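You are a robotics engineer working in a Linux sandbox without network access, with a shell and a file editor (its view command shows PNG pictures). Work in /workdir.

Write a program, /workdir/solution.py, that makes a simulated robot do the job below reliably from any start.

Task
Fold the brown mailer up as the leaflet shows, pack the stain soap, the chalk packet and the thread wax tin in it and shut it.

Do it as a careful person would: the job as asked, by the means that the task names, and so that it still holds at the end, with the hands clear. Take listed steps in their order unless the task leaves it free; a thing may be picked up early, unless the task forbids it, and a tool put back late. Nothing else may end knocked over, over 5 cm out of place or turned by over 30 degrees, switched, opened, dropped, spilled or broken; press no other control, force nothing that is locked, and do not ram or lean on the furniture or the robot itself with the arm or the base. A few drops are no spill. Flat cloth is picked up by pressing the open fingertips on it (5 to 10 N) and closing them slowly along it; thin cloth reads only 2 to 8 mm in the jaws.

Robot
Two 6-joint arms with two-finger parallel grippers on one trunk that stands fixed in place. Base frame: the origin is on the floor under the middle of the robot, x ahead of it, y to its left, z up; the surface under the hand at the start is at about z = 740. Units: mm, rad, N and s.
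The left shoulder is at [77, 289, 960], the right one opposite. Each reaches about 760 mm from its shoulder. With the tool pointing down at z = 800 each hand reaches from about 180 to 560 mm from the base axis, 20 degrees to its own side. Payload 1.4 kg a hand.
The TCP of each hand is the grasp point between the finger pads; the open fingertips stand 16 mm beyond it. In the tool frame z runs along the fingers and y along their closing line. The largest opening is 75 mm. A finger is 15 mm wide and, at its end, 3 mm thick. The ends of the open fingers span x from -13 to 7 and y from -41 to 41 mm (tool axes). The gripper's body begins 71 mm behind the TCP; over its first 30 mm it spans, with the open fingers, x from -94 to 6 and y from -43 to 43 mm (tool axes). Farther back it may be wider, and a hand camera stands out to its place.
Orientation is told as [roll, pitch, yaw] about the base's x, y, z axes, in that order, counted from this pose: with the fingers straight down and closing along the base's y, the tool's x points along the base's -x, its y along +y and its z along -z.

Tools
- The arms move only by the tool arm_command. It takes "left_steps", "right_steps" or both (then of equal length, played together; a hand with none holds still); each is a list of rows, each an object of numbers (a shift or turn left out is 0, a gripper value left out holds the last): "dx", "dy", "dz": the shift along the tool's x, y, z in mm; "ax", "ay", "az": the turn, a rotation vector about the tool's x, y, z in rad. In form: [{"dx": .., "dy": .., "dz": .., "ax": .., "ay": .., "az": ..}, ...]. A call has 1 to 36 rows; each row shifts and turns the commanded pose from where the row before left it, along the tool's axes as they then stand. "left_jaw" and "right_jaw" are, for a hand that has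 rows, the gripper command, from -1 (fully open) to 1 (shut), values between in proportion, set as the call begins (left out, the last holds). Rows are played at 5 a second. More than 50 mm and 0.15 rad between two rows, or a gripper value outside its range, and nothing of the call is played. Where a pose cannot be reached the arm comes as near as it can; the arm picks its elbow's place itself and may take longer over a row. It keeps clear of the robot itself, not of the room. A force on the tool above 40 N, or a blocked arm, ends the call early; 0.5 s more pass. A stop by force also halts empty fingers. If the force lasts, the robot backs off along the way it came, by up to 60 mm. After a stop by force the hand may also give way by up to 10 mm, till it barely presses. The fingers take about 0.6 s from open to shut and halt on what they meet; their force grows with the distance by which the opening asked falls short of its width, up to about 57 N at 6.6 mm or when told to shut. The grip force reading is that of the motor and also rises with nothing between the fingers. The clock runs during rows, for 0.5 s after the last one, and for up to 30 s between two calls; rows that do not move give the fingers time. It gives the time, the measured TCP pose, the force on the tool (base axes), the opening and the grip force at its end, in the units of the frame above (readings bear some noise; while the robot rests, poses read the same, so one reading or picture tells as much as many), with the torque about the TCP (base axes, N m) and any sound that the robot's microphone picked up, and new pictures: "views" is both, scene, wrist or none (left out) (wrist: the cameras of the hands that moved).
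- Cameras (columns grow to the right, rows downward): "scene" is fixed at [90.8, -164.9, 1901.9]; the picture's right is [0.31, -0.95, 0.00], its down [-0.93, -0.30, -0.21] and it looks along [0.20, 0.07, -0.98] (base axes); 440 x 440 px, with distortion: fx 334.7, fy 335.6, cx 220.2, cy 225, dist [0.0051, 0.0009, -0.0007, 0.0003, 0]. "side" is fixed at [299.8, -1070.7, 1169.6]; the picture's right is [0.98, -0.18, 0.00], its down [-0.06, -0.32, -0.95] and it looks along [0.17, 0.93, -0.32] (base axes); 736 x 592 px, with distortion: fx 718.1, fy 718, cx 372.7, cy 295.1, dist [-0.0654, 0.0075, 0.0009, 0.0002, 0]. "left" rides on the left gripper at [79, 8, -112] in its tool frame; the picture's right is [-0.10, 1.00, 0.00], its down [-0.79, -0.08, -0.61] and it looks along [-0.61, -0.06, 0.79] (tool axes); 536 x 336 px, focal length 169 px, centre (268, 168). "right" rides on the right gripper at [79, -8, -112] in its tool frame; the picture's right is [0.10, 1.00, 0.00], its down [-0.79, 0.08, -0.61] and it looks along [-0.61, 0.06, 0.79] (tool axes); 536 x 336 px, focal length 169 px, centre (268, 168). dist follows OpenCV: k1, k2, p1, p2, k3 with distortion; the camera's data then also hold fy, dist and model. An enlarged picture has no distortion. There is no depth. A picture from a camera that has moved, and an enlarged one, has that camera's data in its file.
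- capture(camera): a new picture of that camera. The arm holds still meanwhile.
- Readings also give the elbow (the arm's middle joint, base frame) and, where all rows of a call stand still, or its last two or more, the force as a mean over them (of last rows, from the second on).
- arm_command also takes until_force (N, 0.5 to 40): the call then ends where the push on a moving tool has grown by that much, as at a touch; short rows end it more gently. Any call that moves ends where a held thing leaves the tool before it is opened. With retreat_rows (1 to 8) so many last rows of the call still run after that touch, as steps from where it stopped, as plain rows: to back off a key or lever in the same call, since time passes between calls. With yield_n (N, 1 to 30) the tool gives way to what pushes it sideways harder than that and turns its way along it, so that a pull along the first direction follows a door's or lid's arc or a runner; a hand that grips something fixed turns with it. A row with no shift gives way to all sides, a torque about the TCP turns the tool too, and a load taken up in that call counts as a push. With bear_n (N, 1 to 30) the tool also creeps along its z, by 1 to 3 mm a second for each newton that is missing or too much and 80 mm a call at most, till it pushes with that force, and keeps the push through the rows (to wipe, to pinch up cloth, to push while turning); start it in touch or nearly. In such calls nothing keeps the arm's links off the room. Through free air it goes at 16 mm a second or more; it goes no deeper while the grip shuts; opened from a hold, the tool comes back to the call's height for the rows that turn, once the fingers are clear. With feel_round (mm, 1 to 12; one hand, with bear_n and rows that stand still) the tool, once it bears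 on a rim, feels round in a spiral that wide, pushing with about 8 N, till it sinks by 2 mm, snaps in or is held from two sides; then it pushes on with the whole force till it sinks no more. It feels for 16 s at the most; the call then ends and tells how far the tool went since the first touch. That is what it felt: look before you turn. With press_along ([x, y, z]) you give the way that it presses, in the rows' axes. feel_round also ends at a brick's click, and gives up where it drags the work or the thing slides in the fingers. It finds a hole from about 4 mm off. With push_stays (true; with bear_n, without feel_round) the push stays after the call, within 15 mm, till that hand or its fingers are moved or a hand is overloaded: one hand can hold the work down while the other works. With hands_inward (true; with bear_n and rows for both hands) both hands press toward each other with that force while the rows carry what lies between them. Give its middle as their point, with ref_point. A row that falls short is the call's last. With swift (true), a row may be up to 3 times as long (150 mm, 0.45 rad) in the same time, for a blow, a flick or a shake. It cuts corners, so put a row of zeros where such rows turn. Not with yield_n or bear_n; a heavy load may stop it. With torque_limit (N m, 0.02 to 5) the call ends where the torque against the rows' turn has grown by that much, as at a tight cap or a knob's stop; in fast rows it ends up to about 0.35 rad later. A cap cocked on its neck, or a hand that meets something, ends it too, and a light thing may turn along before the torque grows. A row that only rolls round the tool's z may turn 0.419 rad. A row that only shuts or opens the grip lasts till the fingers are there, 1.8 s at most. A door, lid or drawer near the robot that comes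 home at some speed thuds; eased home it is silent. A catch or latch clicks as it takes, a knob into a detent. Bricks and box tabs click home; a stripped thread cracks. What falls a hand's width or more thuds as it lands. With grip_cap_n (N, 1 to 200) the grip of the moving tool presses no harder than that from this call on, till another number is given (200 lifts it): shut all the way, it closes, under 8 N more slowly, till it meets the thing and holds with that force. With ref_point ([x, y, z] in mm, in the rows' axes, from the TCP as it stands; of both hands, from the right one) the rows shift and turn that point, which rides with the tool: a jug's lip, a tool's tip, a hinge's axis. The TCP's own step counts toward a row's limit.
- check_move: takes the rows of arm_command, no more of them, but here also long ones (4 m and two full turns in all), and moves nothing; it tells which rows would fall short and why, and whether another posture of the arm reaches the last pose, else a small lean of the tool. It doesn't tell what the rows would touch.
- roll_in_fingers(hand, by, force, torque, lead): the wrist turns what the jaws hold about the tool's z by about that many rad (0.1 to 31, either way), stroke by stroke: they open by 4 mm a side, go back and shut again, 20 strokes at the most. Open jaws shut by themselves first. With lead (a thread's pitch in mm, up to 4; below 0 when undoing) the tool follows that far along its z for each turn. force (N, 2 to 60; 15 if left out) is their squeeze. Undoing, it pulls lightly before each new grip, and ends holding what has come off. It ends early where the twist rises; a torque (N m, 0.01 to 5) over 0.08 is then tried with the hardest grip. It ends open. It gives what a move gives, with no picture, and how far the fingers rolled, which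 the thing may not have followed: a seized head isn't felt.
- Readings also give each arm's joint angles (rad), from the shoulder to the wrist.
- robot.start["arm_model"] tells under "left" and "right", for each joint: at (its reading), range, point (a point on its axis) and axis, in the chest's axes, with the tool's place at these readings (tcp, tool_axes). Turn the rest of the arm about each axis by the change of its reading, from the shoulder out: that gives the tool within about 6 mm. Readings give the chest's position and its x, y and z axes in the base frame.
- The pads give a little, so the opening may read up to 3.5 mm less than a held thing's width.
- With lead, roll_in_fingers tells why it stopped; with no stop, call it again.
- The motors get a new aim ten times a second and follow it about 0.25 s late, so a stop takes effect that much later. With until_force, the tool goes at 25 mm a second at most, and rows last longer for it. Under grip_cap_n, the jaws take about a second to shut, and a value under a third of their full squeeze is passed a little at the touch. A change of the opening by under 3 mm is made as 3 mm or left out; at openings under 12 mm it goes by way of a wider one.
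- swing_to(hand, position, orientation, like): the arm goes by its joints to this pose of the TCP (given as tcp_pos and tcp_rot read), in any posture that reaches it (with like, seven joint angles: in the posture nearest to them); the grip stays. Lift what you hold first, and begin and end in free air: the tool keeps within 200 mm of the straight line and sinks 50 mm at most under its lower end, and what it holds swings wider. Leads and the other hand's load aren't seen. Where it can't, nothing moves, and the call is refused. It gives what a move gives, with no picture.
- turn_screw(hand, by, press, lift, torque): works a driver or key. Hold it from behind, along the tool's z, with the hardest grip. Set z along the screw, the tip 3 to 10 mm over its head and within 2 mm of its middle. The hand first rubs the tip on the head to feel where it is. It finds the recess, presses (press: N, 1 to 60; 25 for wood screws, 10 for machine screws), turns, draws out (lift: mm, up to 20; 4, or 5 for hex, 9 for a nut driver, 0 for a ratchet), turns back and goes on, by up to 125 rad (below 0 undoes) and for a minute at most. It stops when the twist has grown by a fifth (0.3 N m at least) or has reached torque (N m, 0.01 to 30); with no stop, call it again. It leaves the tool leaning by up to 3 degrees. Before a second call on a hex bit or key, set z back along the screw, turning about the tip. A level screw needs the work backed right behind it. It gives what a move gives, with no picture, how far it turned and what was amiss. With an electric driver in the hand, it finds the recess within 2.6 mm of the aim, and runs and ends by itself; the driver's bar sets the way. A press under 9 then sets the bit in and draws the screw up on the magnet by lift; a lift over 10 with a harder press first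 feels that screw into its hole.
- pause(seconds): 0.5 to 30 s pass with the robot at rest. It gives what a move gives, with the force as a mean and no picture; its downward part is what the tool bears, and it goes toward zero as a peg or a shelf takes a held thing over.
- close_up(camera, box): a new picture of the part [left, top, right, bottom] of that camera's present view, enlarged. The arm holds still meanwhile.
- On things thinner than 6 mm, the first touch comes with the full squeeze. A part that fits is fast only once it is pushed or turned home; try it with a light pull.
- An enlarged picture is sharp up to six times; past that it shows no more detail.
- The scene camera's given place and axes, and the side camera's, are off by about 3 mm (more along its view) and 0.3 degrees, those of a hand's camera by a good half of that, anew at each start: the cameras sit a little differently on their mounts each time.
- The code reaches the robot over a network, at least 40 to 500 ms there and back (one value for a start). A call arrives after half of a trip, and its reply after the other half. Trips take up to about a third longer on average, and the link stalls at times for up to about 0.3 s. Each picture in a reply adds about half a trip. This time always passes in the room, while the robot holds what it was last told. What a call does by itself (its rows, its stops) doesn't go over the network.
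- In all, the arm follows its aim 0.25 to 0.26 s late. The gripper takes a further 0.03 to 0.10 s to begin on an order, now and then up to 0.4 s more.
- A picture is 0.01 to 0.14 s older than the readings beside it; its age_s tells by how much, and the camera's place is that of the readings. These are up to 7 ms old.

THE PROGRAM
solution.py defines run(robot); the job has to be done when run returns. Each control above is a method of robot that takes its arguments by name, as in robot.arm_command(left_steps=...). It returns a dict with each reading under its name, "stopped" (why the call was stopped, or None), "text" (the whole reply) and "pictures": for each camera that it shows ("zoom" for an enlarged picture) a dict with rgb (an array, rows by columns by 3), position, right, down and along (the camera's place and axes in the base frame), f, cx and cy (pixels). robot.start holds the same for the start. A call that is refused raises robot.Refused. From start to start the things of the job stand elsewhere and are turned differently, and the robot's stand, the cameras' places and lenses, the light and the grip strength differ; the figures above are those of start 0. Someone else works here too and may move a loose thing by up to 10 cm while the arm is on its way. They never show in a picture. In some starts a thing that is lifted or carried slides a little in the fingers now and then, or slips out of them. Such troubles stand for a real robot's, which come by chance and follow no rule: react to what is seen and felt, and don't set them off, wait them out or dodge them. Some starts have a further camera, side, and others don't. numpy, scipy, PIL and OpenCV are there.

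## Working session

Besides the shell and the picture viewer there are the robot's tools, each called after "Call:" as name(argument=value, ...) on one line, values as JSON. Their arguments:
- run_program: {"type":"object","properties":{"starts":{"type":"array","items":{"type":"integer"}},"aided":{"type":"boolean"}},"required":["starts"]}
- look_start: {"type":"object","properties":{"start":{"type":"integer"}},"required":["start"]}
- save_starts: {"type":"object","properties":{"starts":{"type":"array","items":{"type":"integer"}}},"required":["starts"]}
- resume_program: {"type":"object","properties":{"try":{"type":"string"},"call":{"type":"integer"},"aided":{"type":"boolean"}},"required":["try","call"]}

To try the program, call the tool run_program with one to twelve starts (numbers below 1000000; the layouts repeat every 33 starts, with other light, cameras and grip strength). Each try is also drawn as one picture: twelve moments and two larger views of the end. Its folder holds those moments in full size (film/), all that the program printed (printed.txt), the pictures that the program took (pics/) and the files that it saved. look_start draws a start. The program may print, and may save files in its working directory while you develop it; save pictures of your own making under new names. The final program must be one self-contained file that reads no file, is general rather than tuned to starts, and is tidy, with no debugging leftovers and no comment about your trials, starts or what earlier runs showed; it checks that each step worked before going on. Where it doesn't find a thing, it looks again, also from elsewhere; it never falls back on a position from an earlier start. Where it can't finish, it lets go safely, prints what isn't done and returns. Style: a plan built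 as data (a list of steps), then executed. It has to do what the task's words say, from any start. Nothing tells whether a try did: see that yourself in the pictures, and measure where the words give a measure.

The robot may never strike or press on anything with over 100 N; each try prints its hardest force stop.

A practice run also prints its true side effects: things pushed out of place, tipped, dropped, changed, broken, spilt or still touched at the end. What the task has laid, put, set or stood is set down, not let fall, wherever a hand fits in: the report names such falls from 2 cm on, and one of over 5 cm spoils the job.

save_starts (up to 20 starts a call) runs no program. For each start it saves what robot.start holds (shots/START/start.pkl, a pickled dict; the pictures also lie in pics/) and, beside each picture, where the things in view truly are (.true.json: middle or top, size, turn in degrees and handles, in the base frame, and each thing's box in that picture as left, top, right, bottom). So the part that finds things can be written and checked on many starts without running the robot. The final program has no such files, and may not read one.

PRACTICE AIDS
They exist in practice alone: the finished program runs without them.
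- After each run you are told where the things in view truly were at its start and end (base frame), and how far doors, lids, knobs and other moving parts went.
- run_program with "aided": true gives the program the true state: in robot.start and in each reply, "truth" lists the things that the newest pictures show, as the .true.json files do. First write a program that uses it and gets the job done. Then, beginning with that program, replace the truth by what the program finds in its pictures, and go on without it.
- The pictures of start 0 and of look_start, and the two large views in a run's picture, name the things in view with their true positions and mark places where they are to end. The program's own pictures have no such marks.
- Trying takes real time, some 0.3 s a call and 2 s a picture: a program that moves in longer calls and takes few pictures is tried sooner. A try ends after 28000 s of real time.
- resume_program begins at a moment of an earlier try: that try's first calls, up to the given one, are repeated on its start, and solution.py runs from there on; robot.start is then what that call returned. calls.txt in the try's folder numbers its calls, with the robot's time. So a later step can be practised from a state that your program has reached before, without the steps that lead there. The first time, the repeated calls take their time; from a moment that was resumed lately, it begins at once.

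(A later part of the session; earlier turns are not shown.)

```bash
    work.body.travel({hand: [work.tip((260 * s, -20, 140), leaning(hand, -31, 7, -120))]})
    work.withdraw(holder)
    work.look("front", "back", "lid")


def open_lid(work):
    """Stand the back wall upright by pressing its left ear down, and bend the lid back out of the way."""
    body, slant, first = work.body, leaning("left", -22, 28, -170), work.shape["back"]

    def ear(back, force=0, above=0):
        return work.tip(work.panel("left back ear", {"back": back})((-145, 118.5 + above, 1.5)), slant, force=-force * Z)

    def face(lid, force=0, off=3):
        r = pointing(-20, np.interp(lid, (-50, 25), (48, 56)), -Y)
        return work.against("lid", (40, 240, CARD + off), {"lid": lid}, r, across=-force)

    gates = {"left": work.tip((-190, -20, 130), slant), "right": work.tip((170, -30, 170), pointing(-20, 48, -Y))}
    body.travel({"left": [gates["left"], ear(first, above=35)]}, jaws={"left": 0})
    body.follow("left", [ear(first, above=20), ear(first, above=10)])
    body.move({"left": [ear(first), ear((first + 90) / 2, 2), ear(91, 4), ear(92, 14)]}, 5)
    lid = work.shape["lid"]
    work.shape["back"] = 90
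    body.travel({"right": [gates["right"], face(lid, off=45)]}, jaws={"right": 0})
    body.follow("right", [face(lid, off=15)] + [face(a, 1.3) for a in spaced(lid - 8, -35, 10)], 15)
    body.move({"right": [face(a, off=8) for a in range(-35, 16, 10)] + [face(20, off=30), gates["right"]]}, 20)
    body.move({"left": [ear(90), ear(90, above=25), gates["left"]]})
    work.shape.update(back=82, lid=-6)
    work.look("back", "lid")


def roll_side(work, hand):
    """Raise a side flap, curl it over the ears, squeeze it shut low down and press its tabs home with the palm."""
    body, s, arm = work.body, side(hand), work.arms[hand]
    finger, steep = vec(0, -20 * s, 0), leaning(hand, -10, 3)

    def flap(outer, curl):
        return {f"{hand} outer": outer, f"{hand} top": curl / 2, f"{hand} inner": curl / 2}

    def edge(outer, curl, across, inward, off=0):
        return work.against(f"{hand} inner", (s * (246 + off), -8, 0), flap(outer, curl), steep, finger, across, inward)

    def face(outer, curl):
        y, *lean = along(outer + curl, [(20, -10, -38, 5), (60, -10, -35.3, 15), (140, 12, -30, 42)])
        return work.against(f"{hand} inner", (234 * s, y, outer / 12 - 12), flap(outer, curl), leaning(hand, *lean), across=1.3)

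    def astride(x, z, opening, lean=0, force=0):
        return work.tip((s * x, 15, z), leaning(hand, lean, 43), (0, s * opening / 2, 0), -force * Z)

    def palm(force):
        return work.tip((100 * s, -47, 73), leaning(hand, 0, 43), (6, 0, -87), -force * Z)

    work.pinch_front(other(hand), 20)
    body.travel({hand: [work.tip((270 * s, -8, 70), steep, finger)]}, jaws={hand: 40})
    if work.catch(hand, (246 * s, -8), -s * X, steep, finger):
        body.move({hand: [edge(0, 0, -4, 8), edge(0, 0, -1, 8)]})
        body.move({hand: [edge(*row) for row in ((1, 2, 0.5, 7), (3, 6, 1, 7), (6, 12, 1.3, 6.5), (9, 22, 1.5, 6),
                                                 (11, 35, 1.5, 5.5), (12, 50, 1.5, 5))]}, 4)
        body.move({hand: [edge(12, 50, 0, 1.5), edge(7, 36, 0, 0.5, 3), edge(3, 22, 0, 0, 10), edge(0, 15, 0, 0, 25)]}, 10)
    low = leaning(hand, -38, 5)
    body.move({hand: [work.tip((275 * s, -10, 15), low)]}, 15, jaws={hand: 0})
    body.follow(hand, [work.tip((255 * s, -10, 5), low), work.tip((238 * s, -10, 5), low, force=-s * X)])
    body.follow(hand, [face(*row) for row in ((8, 22), (18, 28), (30, 33), (45, 38), (60, 42), (75, 46), (88, 52))])
    for opening in (24, 48, 68):
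        body.move({hand: [astride(64, 117, opening, -28, 1)]}, 10, jaws={hand: opening})
    for row in ((54, 104, 68, -25, 2), (48, 90, 66, -23, 3), (47, 74, 64, -20, 4), (53, 59, 56, -16, 4),
                (62, 46, 46, -10, 3), (64, 32, 44, -4, 2), (63, 22, 44, -2, 2)):
        body.follow(hand, [astride(*row)], jaws={hand: row[2]})
    body.move({hand: [astride(76, 21, 30)]}, jaws={hand: 30}, rest=2)
    body.move({hand: [astride(94, 21, 9)]}, 6, jaws={hand: 0}, rest=5)
    if not 6 < arm.width < 12:
        raise Failed(f"the {hand} side wall does not fold shut")
    body.grip(hand, 9, rest=5)
    body.move({hand: [palm(10)]}, 6)
    for force in (18, 26, 30, 33):
        body.move({hand: [palm(force)]}, rest=2)
        if np.linalg.norm(arm.force) > 31:
            break
    work.shape.update(flap(90, 180), **{f"{hand} front ear": 90, f"{hand} back ear": 90}, back=88)
    work.withdraw(hand, 80, 44)
    work.withdraw(other(hand), 60, 44)
    work.look("lid")


def fold_wing(work, hand):
    """Sweep a wing in with shut fingertips, then pinch it against the lid."""
    body, s, name, first = work.body, side(hand), f"{hand} wing", work.shape["lid"]

    def face(angle, lid, opening=0, force=0, off=2):
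        r = pointing(-55 * s, np.interp(angle, (0, 60, 130), (6, 4, -2)), Z)
        finger = (0, -np.sign(r[1, 1]) * opening / 2, 0)
        return work.against(name, (134.3 * s, 202.6, -off), {name: angle, "lid": lid}, r, finger, force)

    gate = work.tip((230 * s, 0, 170), pointing(-45 * s, 5, Z))
    start = face(0, first, off=22)
    work.pinch_front(other(hand), 15)
    body.travel({hand: [gate, start.shifted(work.box.r @ (50 * s, 0, 10))]}, jaws={hand: 0})
    body.follow(hand, [start, face(0, first, off=10), face(0, first + 4, 0, 1)]
                + [face(a, np.interp(a, (0, 30, 80), (first + 6, first + 10, 2)), 0, 2.5) for a in range(15, 76, 15)])
    for opening in (20, 40, 58):
        body.move({hand: [face(75, 2, opening, 2.5)]}, jaws={hand: opening})
    for angle, opening in ((90, 56), (105, 50), (120, 42), (135, 35), (150, 27)):
        body.follow(hand, [face(angle, 0, opening, 2.5 * np.sin(np.radians(angle)))], jaws={hand: opening})
    body.move({hand: [face(166, -2, 12, off=0)]}, jaws={hand: 12}, rest=5)
    for angle, opening in ((150, 30), (130, 44), (105, 58)):
        body.move({hand: [face(angle, 0, opening, off=4)]}, jaws={hand: opening})
    end = face(85, 0, 58, off=10)
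    body.move({hand: [end, end.shifted(work.box.r @ (70 * s, -10, 20))]})
    work.shape[name] = 94
    body.travel({hand: [gate]})
    work.withdraw(other(hand), 60, 44)
    work.look("lid")


def hold_side(work, hand):
    """Press the mailer on the table by the top of a side wall, clear of the lid's way."""
    s, r = side(hand), leaning(hand, -36, 5)
    top = vec(102 * s, 0, 72)
    work.body.travel({hand: [work.tip((220 * s, -30, 170), r), work.tip(top + (25 * s, 0, 45), r)]}, jaws={hand: 0})
    work.body.follow(hand, [work.tip(top + height * Z, r) for height in (25, 14, 6)])
    work.body.move({hand: [work.tip(top, r), work.tip(top, r, force=-18 * Z)]}, 5)


def fold_tuck(work, hand):
    """Pinch the tuck from above and turn it to a right angle."""
    body, first = work.body, work.shape["lid"]

    def pinch(lid, tuck, height=30, torque=0):
        pose = work.panel("tuck", {"lid": lid, "tuck": tuck})
        way = work.tip(pose((45 * side(hand), 250 + height, 1.5)), pose.r @ turn(X, -90) @ leaning(hand, -15, 0, 0))
        return Waypoint(way.pose, torque=work.box.r @ X * torque)

    astride = [pinch(first, 30, height).shifted(work.box.r @ (0, 12, 5)) for height in (100, 80, 55, 32)]
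    body.travel({hand: [work.tip((200 * side(hand), -10, 250), leaning(hand, -20, 35, -60)), astride[0]]}, jaws={hand: 70})
    body.follow(hand, astride[1:])
    body.move({hand: [pinch(first, 30)]}, jaws={hand: 0}, rest=3)
    if not 0.8 < work.arms[hand].width < 6:
        raise Failed("the tuck is not between the fingers")
    body.move({hand: [pinch(np.interp(t, (30, 100), (first, -20)), t, torque=250) for t in range(40, 101, 10)]})
    body.move({hand: [pinch(np.interp(t, (50, 100), (first, -20)), t) for t in range(100, 49, -10)]})
    body.grip(hand, 40)
    body.move({hand: [pinch(first, 50, 60), pinch(first, 50, 95)]})
    work.shape.update(lid=max(first, -2), tuck=42)


def shut_lid(work, hand):
    """Bring the lid down by its tuck, steer the tuck inside the front wall with a finger each side of its crease, and press."""
    body, depth = work.body, 39
    hold_side(work, other(hand))
    fold_tuck(work, hand)

    def push(lid, tuck, force=True, depth=depth, off=1, lean=None):
        pose = work.panel("tuck", {"lid": lid, "tuck": tuck})
        across, bend = force * np.interp(tuck, (50, 100), (0, 240)) / depth, np.radians(tuck)
        down = (force * np.interp(lid, (-8, 30), (30, 210)) - across * (depth + 119 * np.cos(bend))) / (119 * np.sin(bend))
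        return work.tip(pose((0, 250 + depth, -off)), leaning(hand, -15, lean or 23, 0), (0, 31 * side(hand), 0),
                        pose.r @ (0, max(down, -0.6 * across), across))

    def cage(lid, tuck):
        flap, cover = (work.panel(name, {"lid": lid, "tuck": tuck}) for name in ("tuck", "lid"))
        r = leaning(hand, -12, np.interp(lid, (26, 47, 68), (14, 22, 34)), 0)
        point, normal, closing = flap((0, 250 + depth, 0)), cover.r[:, 2], -side(hand) * r[:, 1]
        opening = (cover((0, 200, 0)) - point) @ normal / (closing @ normal)
        lever = cover.inverse()(point + opening * closing)[1] - 130.6
        force = 200 / depth * (flap.r[:, 2] - normal * 119 * np.cos(np.radians(tuck)) / lever)
        return work.tip(point, r, (0, side(hand) * opening / 2, 0), force), opening

    def top(lid, opening, lean, force):
        return work.against("lid", (0, 217, 0), {"lid": lid}, leaning(hand, -12, lean, 0), (0, -side(hand) * opening / 2, 0), force)

    lid, tuck = work.shape["lid"], work.shape["tuck"] + 6
    body.move({hand: [push(lid, tuck, False, 80, 16, 38)]}, jaws={hand: 60})
    body.follow(hand, [push(lid, tuck, False, 60, 16, 33), push(lid, tuck, False, off=13, lean=26), push(lid, tuck, False, off=5)]
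                + [push(*row) for row in ((2, 50), (5, 62), (9, 74), (14, 84), (20, 92), (26, 99))])
    for row in ((28, 100), (34, 105), (40, 110), (47, 114), (54, 117), (59, 117), (64, 116), (68, 113)):
        waypoint, opening = cage(*row)
        body.follow(hand, [waypoint], jaws={hand: opening})
    for row in ((69, 44, 30, 3.5), (70, 54, 22, 3.5), (71, 66, 20, 4)):
        body.move({hand: [top(*row)]}, jaws={hand: row[1]})
    body.follow(hand, [top(lid, 66, 20, 4.5) for lid in (76, 81, 86, 90)])
    body.move({hand: [top(90, 66, 20, 10)]}, rest=3)
    work.shape.update(lid=90, tuck=90)
    for h in (hand, other(hand)):
        work.withdraw(h, 70)
    work.look()
EOF
cat > src/80_plan.py <<'EOF'


# ---------------------------------------------------------------- the plan

PLAN = [
    ("find the blank", survey),
    *[(f"calibrate the {hand} arm", calibrate, hand, SIGHTS) for hand in HANDS],
    ("clear the table round the blank", clear_table),
    ("slide the blank within reach", slide_blank),
    *[(f"refine the {hand} arm's calibration", calibrate, hand, CLOSE_SIGHTS) for hand in HANDS],
    ("fold the front wall up", fold_front),
    ("raise the back wall", raise_back),
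    ("fold the back wall up", fold_back),
    ("turn the mailer to face the robot", place_mailer),
    *[(f"fold the {hand} ears in", fold_ears, hand) for hand in ("right", "left")],
    ("bend the lid out of the way", open_lid),
    *[(f"roll the {hand} side wall in", roll_side, hand) for hand in ("right", "left")],
    *[(f"pack the {item.name}", pack, item) for item in ITEMS],
    *[(f"fold the {hand} wing", fold_wing, hand) for hand in ("right", "left")],
    ("fold the tuck and shut the lid", shut_lid, "right"),
]
EOF
cat > src/90_run.py <<'EOF'
EOF
python3 -c "
exec(open('tools/off.py').read()); print(len(PLAN))"
```

```text
22
```

```bash
cd /workdir && ls && wc -l src/*.py && cat src/10_base.py src/20_mailer.py src/25_items.py
```

```text
build.py
dry.py
exp
last.sh
mont.py
old
pics
runs
shots
solution.py
src
start0
tools
v
   97 src/10_base.py
   79 src/20_mailer.py
   21 src/25_items.py
  188 src/30_vision.py
   64 src/35_find.py
  284 src/40_arm.py
  272 src/50_job.py
  166 src/60_items.py
  326 src/70_fold.py
   21 src/80_plan.py
    0 src/90_run.py
 1518 total
"""Folds a roll-end mailer from its flat blank, packs three things in it and shuts it.

Units are mm, N and degrees; joint angles and rotation vectors are in rad.
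"""
import re
from collections import namedtuple
from itertools import product

import cv2
import numpy as np
from scipy.optimize import least_squares

TABLE = 740.0
HANDS = ("left", "right")
X, Y, Z = np.eye(3)


class Failed(Exception):
    """A step could not be done."""


# ---------------------------------------------------------------- geometry

def vec(*v):
    return np.array(v, float)


def unit(v):
    return np.asarray(v, float) / np.linalg.norm(v)


def rot(v):
    """Rotation matrix of a rotation vector."""
    return cv2.Rodrigues(np.asarray(v, float))[0]


def rotvec(m):
    v = vec(m[2, 1] - m[1, 2], m[0, 2] - m[2, 0], m[1, 0] - m[0, 1]) / 2
    s, c = np.linalg.norm(v), (np.trace(m) - 1) / 2
    if c < -0.99:
        return cv2.Rodrigues(m)[0].ravel()
    return v if s < 1e-9 else v / s * np.arctan2(s, c)


def turn(axis, degrees):
    return rot(np.asarray(axis, float) * np.radians(degrees))


def wrap(degrees):
    return (degrees + 180) % 360 - 180


class Pose:
    """A rigid placement: position p and rotation r."""

    def __init__(self, p=(0, 0, 0), r=np.eye(3)):
        self.p, self.r = np.array(p, float), np.array(r, float)

    def __mul__(self, other):
        return Pose(self.p + self.r @ other.p, self.r @ other.r)

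    def __call__(self, points):
        return np.asarray(points, float) @ self.r.T + self.p

    def inverse(self):
        return Pose(-self.r.T @ self.p, self.r.T)

    def shifted(self, by):
        return Pose(self.p + by, self.r)

    def nudged(self, twist):
        return Pose(self.p + twist[:3], rot(twist[3:]) @ self.r)

    def twist_to(self, other):
        return np.r_[other.p - self.p, rotvec(other.r @ self.r.T)]

    @property
    def yaw(self):
        return azimuth(self.r[:, 0])


def hinge(point, axis, degrees):
    r = turn(axis, degrees)
    return Pose(point - r @ point, r)


def on_table(x, y, yaw):
    return Pose((x, y, TABLE), turn(Z, yaw))


def azimuth(v):
    return np.degrees(np.arctan2(v[1], v[0]))


def spaced(first, last, step):
    """Evenly spaced values from first to last, at most a step apart."""
    return np.linspace(first, last, max(1, int(np.ceil(abs(last - first) / step))) + 1)


# ---------------------------------------------------------------- the mailer
# Its frame lies on the table under the middle of the floor panel: x runs to
# the right side wall, y to the back wall. Outlines are those of the flat blank.

CARD = 3.0


def _mirrored(outline):
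    return [(-x, y) for x, y in outline[::-1]]


def _panels():
    """name -> (parent, point on the crease, axis of folding up, outline)"""
    front = [(0, -119.6), (5.5, -121), (9.7, -125.3), (11, -130.5), (100.2, -130.5), (100.2, -61.5)]
    tuck = [(87.4, 250), (87.4, 291.5), (85.8, 299.6), (80.6, 307), (73.8, 311.4), (65.7, 313)]
    ear = [(100.2, 64.9), (153.5, 64.9), (157.4, 68.7), (157.4, 112.7), (132, 126.5), (100.2, 128.3)]
    panels = {
        "floor": (None, None, None, [(103.3, -61.5), (103.3, 61.5), (-103.3, 61.5), (-103.3, -61.5)]),
        "front": ("floor", (0, -61.5), -X, front + _mirrored(front[1:])),
        "back": ("floor", (0, 61.5), X, [(100.2, 61.5), (100.2, 130.6), (-100.2, 130.6), (-100.2, 61.5)]),
        "lid": ("back", (0, 130.6), X, [(92.6, 130.6), (92.6, 250), (-92.6, 250), (-92.6, 130.6)]),
        "tuck": ("lid", (0, 250), X, tuck + _mirrored(tuck)),
    }
    sided = {
        "front ear": ("front", 100, [(x, -y) for x, y in ear[::-1]]),
        "back ear": ("back", 100, ear),
        "wing": ("lid", 92.3, [(92.6, 133.7), (101, 134.8), (111, 138.3), (121, 145), (133, 157),
                               (143, 169.4), (151.9, 183.8), (151.9, 222.4), (92.6, 243.8)]),
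        "outer": ("floor", 103.3, [(103.3, -62.8), (172.4, -62.8), (172.4, 62.8), (103.3, 62.8)]),
        "top": ("{} outer", 172.4, [(172.4, -59), (179.2, -58.8), (179.2, 58.8), (172.4, 59)]),
        "inner": ("{} top", 179.2, [(179.2, -58.8), (246, -55.7), (246, -44.3), (249, -42), (249, -22.5),
                                    (246, -20.2), (246, 20.2), (249, 22.5), (249, 42), (246, 44.3),
                                    (246, 55.7), (179.2, 58.8)]),
    }
    for side, sign in (("left", -1), ("right", 1)):
        for name, (parent, x, outline) in sided.items():
            panels[f"{side} {name}"] = (parent.format(side), (sign * x, 0), -sign * Y,
                                        outline if sign > 0 else _mirrored(outline))
    return panels


PANELS = _panels()


def panel_poses(base, angles):
    """Where each panel's part of the flat blank lies with the creases at these angles."""
    poses = {"floor": base}
    for name, (parent, point, axis, _) in PANELS.items():
        if parent:
            poses[name] = poses[parent] * hinge(vec(*point, CARD / 2), axis, angles.get(name, 0))
    return poses


def rim_samples(outline, spacing):
    """Points along a counter-clockwise outline, with their outward normals."""
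    points, normals = [], []
    for a, b in zip(outline, outline[1:] + outline[:1]):
        a, b = vec(*a, 0), vec(*b, 0)
        length = np.linalg.norm(b - a)
        if length > 6:
            n = max(1, int(length / spacing))
            along = (b - a) / length
            points += [a + along * (1.5 + (length - 3) * (i + 0.5) / n) for i in range(n)]
            normals += [np.cross(along, Z)] * n
    return np.array(points).reshape(-1, 3), np.array(normals).reshape(-1, 3)


def _blank_rim():
    polygons = [np.array(p[3], np.float32) for p in PANELS.values()]
    samples = [rim_samples(p[3], 4) for p in PANELS.values()]
    points, normals = (np.concatenate(s) for s in zip(*samples))
    free = [all(cv2.pointPolygonTest(g, tuple(p[:2]), False) < 0 for g in polygons)
            for p in points + 5 * normals]
    return points[free] + CARD * Z, normals[free]


BLANK_RIM = _blank_rim()


# ---------------------------------------------------------------- the things to pack
# A thing's frame lies under its middle with x along its length. Colours are ranges of the log ratios of red and
# of blue to green. It is set down at `spot` in the mailer's frame, by a hand that leans and rolls clear of the walls.

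Item = namedtuple("Item", "name length width height red blue spot lean roll")

SOAP = Item("stain soap", 72, 46, 18, (-0.34, 0.0), (-1.0, -0.33), (-55, 4), 30, 18)
TIN = Item("thread wax tin", 52, 52, 17, (0.55, 2.5), (-0.5, 0.3), (57, 20), 38, -20)
CHALK = Item("chalk packet", 56, 50, 17, (-1.5, -0.2), (0.22, 1.5), (0, -16), 21, 0)
ITEMS = (SOAP, TIN, CHALK)


def gap_to(item, pose, points):
    """How far points lie outside a thing's footprint."""
    d = np.abs(pose.inverse()(points)[..., :2])
    if item.length == item.width:
        return np.linalg.norm(d, axis=-1) - item.width / 2
    d = d - vec(item.length, item.width) / 2
    return np.linalg.norm(np.maximum(d, 0), axis=-1) + np.minimum(d.max(-1), 0)
```

```bash
cd /workdir && cat src/30_vision.py src/35_find.py
```

```text
# ---------------------------------------------------------------- pictures

class View:
    """A picture with its camera."""

    def __init__(self, picture, pose=None):
        self.rgb = picture["rgb"]
        self.focal = vec(picture["f"], picture.get("fy", picture["f"]))
        self.centre = vec(picture["cx"], picture["cy"]) - 0.5
        self.dist = picture.get("dist")
        u, _, v = np.linalg.svd(np.array([picture[k] for k in ("right", "down", "along")], float).T)
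        self.pose = pose or Pose(picture["position"], u @ v)
        self.smooth = cv2.GaussianBlur(self.rgb.astype(np.float32), (0, 0), 0.7)

    def project(self, points, pose=None):
        d = (pose or self.pose).inverse()(points)
        xy = d[..., :2] / np.maximum(d[..., 2:], 1)
        if self.dist is not None:
            k1, k2, p1, p2, k3 = self.dist
            x, y = xy[..., 0], xy[..., 1]
            r2 = np.minimum(x * x + y * y, 2)
            k = 1 + k1 * r2 + k2 * r2 ** 2 + k3 * r2 ** 3
            xy = np.stack([x * k + 2 * p1 * x * y + p2 * (r2 + 2 * x * x),
                           y * k + p1 * (r2 + 2 * y * y) + 2 * p2 * x * y], -1)
        return xy * self.focal + self.centre

    def inside(self, uv, margin=4):
        h, w = self.rgb.shape[:2]
        return ((uv > margin) & (uv < vec(w, h) - 1 - margin)).all(-1)

    def sample(self, uv, image=None):
        uv = uv.astype(np.float32)
        return cv2.remap(self.smooth if image is None else image, uv[..., 0], uv[..., 1], cv2.INTER_LINEAR)


def chroma(rgb):
    """Log ratios of red and of blue to green."""
    logs = np.log(rgb + 4.0)
    return logs[..., 0] - logs[..., 1], logs[..., 2] - logs[..., 1]


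def is_card(rgb):
    red, blue = chroma(rgb)
    return (red > -0.03) & (red < 0.36) & (blue < -0.12) & (blue > -0.6) & (rgb[..., 1] > 28)


def is_cloth(rgb):
    red, blue = chroma(rgb)
    return (red < -0.25) & (blue < -0.1) & (red < blue)


class TableMap:
    """A picture laid out on a level plane; rows run along x and columns along y."""

    def __init__(self, view, height, cell, low=(60, -760), high=(1000, 760)):
        self.cell, self.low = cell, vec(*low)
        xs, ys = np.meshgrid(*(np.arange(a, b, cell) for a, b in zip(low, high)), indexing="ij")
        self.points = np.stack([xs, ys, np.full_like(xs, height)], -1).astype(float)
        uv = view.project(self.points)
        self.rgb, self.seen = view.sample(uv), view.inside(uv, 1)

    def cells(self, points):
        """(column, row) of points."""
        return ((np.asarray(points)[..., :2] - self.low) / self.cell)[..., ::-1]


def search_blank(view):
    """The rough pose of the flat blank, and the share of it that is seen as card."""
    plan = TableMap(view, TABLE + CARD, 5.0)
    card = is_card(plan.rgb) & plan.seen
    evidence = np.pad(card - 1.0 * (is_cloth(plan.rgb) & plan.seen), 75).astype(np.float32)
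    best = (-np.inf, None, 0)
    for yaw in range(0, 360, 4):
        shape = np.zeros((151, 151), np.uint8)
        for panel in PANELS.values():
            corners = np.array(panel[3]) @ turn(Z, yaw)[:2, :2].T / plan.cell + 75
            cv2.fillPoly(shape, [np.round(corners[:, ::-1] * 16).astype(np.int32)], 1, shift=4)
        template = 2.0 * shape - cv2.dilate(shape, np.ones((9, 9), np.uint8))
        _, score, _, (col, row) = cv2.minMaxLoc(cv2.matchTemplate(evidence, template.astype(np.float32), cv2.TM_CCORR))
        if score > best[0]:
            share = (evidence[row:row + 151, col:col + 151][shape > 0] > 0).mean()
            best = (score, on_table(*plan.points[row, col, :2], yaw), share)
    return best[1:]


def image_normals(view, points, normals, tangents):
    uv = view.project(points)
    t = view.project(points + tangents) - uv
    n = np.stack([-t[:, 1], t[:, 0]], 1) / (np.linalg.norm(t, axis=1)[:, None] + 1e-9)
    return uv, n * np.sign(((view.project(points + normals) - uv) * n).sum(1))[:, None]


def peak_offsets(strength, steps):
    """Place and height of each row's peak."""
    i = np.clip(strength.argmax(1), 1, strength.shape[1] - 2)
    a, b, c = (strength[np.arange(len(i)), i + k] for k in (-1, 0, 1))
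    return steps[i] + (steps[1] - steps[0]) * np.clip(0.5 * (a - c) / np.minimum(a - 2 * b + c, -1e-3), -1, 1), b


def fit_to_blank(view, blank, reach, spread=(15, 0.1)):
    """Move the view's camera till the flat blank's rim lies on its picture.

    Returns the number of rim points that agree and the information matrix of the camera's pose.
    """
    points, normals = blank(BLANK_RIM[0]), BLANK_RIM[1] @ blank.r.T
    start, scale = view.pose, np.repeat(spread, 3)
    for span in [r for r in (25, 18, 12, 8, 5, 3, 2, 2) if r <= reach]:
        uv, n = image_normals(view, points, normals, np.cross(normals, Z))
        steps = np.arange(-span - 3, span + 3.01, 0.5)
        profile = view.sample(uv[:, None] + steps[None, :, None] * n[:, None])
        border = is_card(profile[:, :-12]) & is_cloth(profile[:, 12:])
        offset, height = peak_offsets((profile[:, 5:-7, 0] - profile[:, 7:-5, 0]) * border, steps[6:-6])
        ok = (height > 5) & view.inside(uv) & (view.pose.inverse()(points)[:, 2] > 20)
        found = (uv + offset[:, None] * n)[ok]

        def misses(twist):
            pose = view.pose.nudged(twist)
            return np.r_[((view.project(points[ok], pose) - found) * n[ok]).sum(1), start.twist_to(pose) / scale]

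        fit = least_squares(misses, np.zeros(6), loss="cauchy", f_scale=max(0.4, span / 5),
                            x_scale=np.repeat((300, 1), 3))
        view.pose = view.pose.nudged(fit.x)
    return int((np.abs(fit.fun[:-6]) < 0.6).sum()), fit.jac.T @ fit.jac


RIMS = {name: rim_samples(panel[3], 5) for name, panel in PANELS.items()}


def corners(name, pose, height):
    return pose([(x, y, height) for x, y in PANELS[name][3]])


def silhouette(view, poses):
    mask = np.zeros(view.rgb.shape[:2], np.uint8)
    for name, pose in poses.items():
        for height in (0, CARD / 2, CARD):
            uv = np.clip(view.project(corners(name, pose, height)), -4000, 4000)
            cv2.fillPoly(mask, [np.round(uv * 16).astype(np.int32)], 1, shift=4)
    return mask


def outline_points(view, poses):
    """The points of the panels' rims that bound the mailer's picture: panel -> (points, picture normals)."""
    mask, found = silhouette(view, poses), {}
    for name, (points, normals) in RIMS.items():
        pose = poses[name]
        uv, n = image_normals(view, pose(points), normals @ pose.r.T, np.cross(normals, Z) @ pose.r.T)
        upper = view.project(pose(points + CARD * Z))
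        top = ((upper - uv) * n).sum(1) > 0
        uv = np.where(top[:, None], upper, uv)
        free = view.inside(uv) & ~view.sample(uv[:, None] + vec(2.5, 5)[:, None] * n[:, None], mask).any(1)
        if free.any():
            found[name] = ((points + top[:, None] * CARD * Z)[free], n[free])
    return found


def border_offsets(view, uv, n, span):
    """How far along the normals card meets cloth, and where it does so at all."""
    steps = np.arange(-span - 3, span + 3.01, 0.5)
    profile = view.sample(uv[:, None] + steps[None, :, None] * n[:, None])
    border = is_card(profile[:, :-12]) & is_cloth(profile[:, 12:])
    offset, height = peak_offsets((profile[:, 5:-7, 0] - profile[:, 7:-5, 0]) * border, steps[6:-6])
    return offset, (height > 5) & view.inside(uv)


def fit_mailer(view, box, angles, loose=(), reach=18):
    """Move the mailer, and turn its loose creases, till its outline lies on the picture."""
    def state(x):
        return on_table(*x[:3]), {**angles, **dict(zip(loose, x[3:]))}

    x = first = np.r_[box.p[:2], box.yaw, [angles.get(name, 0) for name in loose]]
    for span in [r for r in (40, 28, 18, 12, 8, 5, 3, 2) if r <= reach]:
        rim = outline_points(view, panel_poses(*state(x)))
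        n = np.concatenate([normals for _, normals in rim.values()])

        def places(x):
            poses = panel_poses(*state(x))
            return view.project(np.concatenate([poses[name](points) for name, (points, _) in rim.items()]))

        uv = places(x)
        offset, ok = border_offsets(view, uv, n, span)
        found = uv + offset[:, None] * n
        fit = least_squares(lambda x: np.r_[((places(x) - found) * n).sum(1)[ok], (x - first) / 20], x,
                            loss="cauchy", f_scale=max(0.5, span / 5), max_nfev=8)
        x = fit.x
    return (*state(x), (np.abs(fit.fun[:ok.sum()]) < 1).sum() / len(ok))


def item_from_outline(item, hull, eye, floor):
    """The pose of a thing whose picture, laid on the plane of its top, has this outline; and the error in size."""
    yaw = cv2.minAreaRect(hull.astype(np.float32))[2]
    spread = (eye[2] - floor) / (eye[2] - floor - item.height)
    fits = []
    for yaw in (yaw, yaw + 90):
        middle, error = np.zeros(2), 0
        for axis, size in zip(turn(Z, yaw)[:2, :2].T, (item.length, item.width)):
            low, high, foot = (hull @ axis).min(), (hull @ axis).max(), eye[:2] @ axis
            if foot < low:
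                place, low = high - size / 2, foot + (low - foot) * spread
            elif foot > high:
                place, high = low + size / 2, foot + (high - foot) * spread
            else:
                place = (low + high) / 2
            middle, error = middle + place * axis, error + (high - low - size) ** 2
        fits.append((Pose((*middle, floor), turn(Z, yaw)), np.sqrt(error)))
    return min(fits, key=lambda fit: fit[1])


def find_item(view, item, low, high, floor=TABLE, tolerance=12):
    """The pose of a thing that lies flat between two corners, or None."""
    plan = TableMap(view, floor + item.height, 1.0, low, high)
    red, blue = chroma(plan.rgb)
    mask = (red > item.red[0]) & (red < item.red[1]) & (blue > item.blue[0]) & (blue < item.blue[1]) & plan.seen
    mask = cv2.morphologyEx(mask.astype(np.uint8), cv2.MORPH_OPEN, np.ones((5, 5), np.uint8))
    mask = cv2.morphologyEx(mask, cv2.MORPH_CLOSE, np.ones((11, 11), np.uint8))
    white = (np.abs(red) < 0.1) & (np.abs(blue) < 0.12) & (plan.rgb[..., 1] > 140)
    found = [(None, tolerance)]
    for contour in cv2.findContours(mask, cv2.RETR_EXTERNAL, cv2.CHAIN_APPROX_SIMPLE)[0]:
        hull = cv2.convexHull(contour)
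        ring = np.zeros_like(mask)
        if cv2.contourArea(hull) > 900 and white[cv2.polylines(ring, [hull], True, 1, 14) > mask].mean() < 0.35:
            found.append(item_from_outline(item, hull[:, 0, ::-1] + plan.low, view.pose.p, floor))
    return min(found, key=lambda fit: fit[1])[0]


class Table:
    """The cloth's extent, and how far each place is from the robot's column and from what stands at the back."""

    def __init__(self, view, blank):
        self.plan = plan = TableMap(view, TABLE, 5.0, (-100, -800), (1100, 800))
        cloth = is_cloth(plan.rgb) & plan.seen
        xs, ys = plan.points[cloth.sum(1) > 25, 0, 0], plan.points[0, cloth.sum(0) > 25, 1]
        if not (len(xs) and len(ys)):
            raise Failed("the table is not in the picture")
        self.low, self.high = vec(xs[0], ys[0]), vec(xs[-1], ys[-1])
        card = cv2.dilate(view.sample(view.project(plan.points), silhouette(view, panel_poses(blank, {}))), np.ones((7, 7))) > 0
        behind = (plan.points[..., 0] > self.low[0] + 330) & (self.inset(plan.points) > 10)
        taken = cv2.morphologyEx((plan.seen & behind & ~cloth & ~card).astype(np.uint8), cv2.MORPH_OPEN, np.ones((4, 4)))
        _, labels, stats, _ = cv2.connectedComponentsWithStats(taken)
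        taken = (taken > 0) & (stats[labels, cv2.CC_STAT_AREA] * plan.cell ** 2 > 6000)
        taken |= np.linalg.norm(plan.points[..., :2], axis=-1) < 100
        self.distances = cv2.distanceTransform((~taken).astype(np.uint8), cv2.DIST_L2, 5) * plan.cell

    def inset(self, points):
        """How far points lie inside the table's edges."""
        return np.minimum(points[..., :2] - self.low, self.high - points[..., :2]).min(-1)

    def room(self, points):
        cells = np.clip(np.round(self.plan.cells(points)), 0, np.array(self.distances.shape[::-1]) - 1).astype(int)
        return self.distances[cells[..., 1], cells[..., 0]]
```

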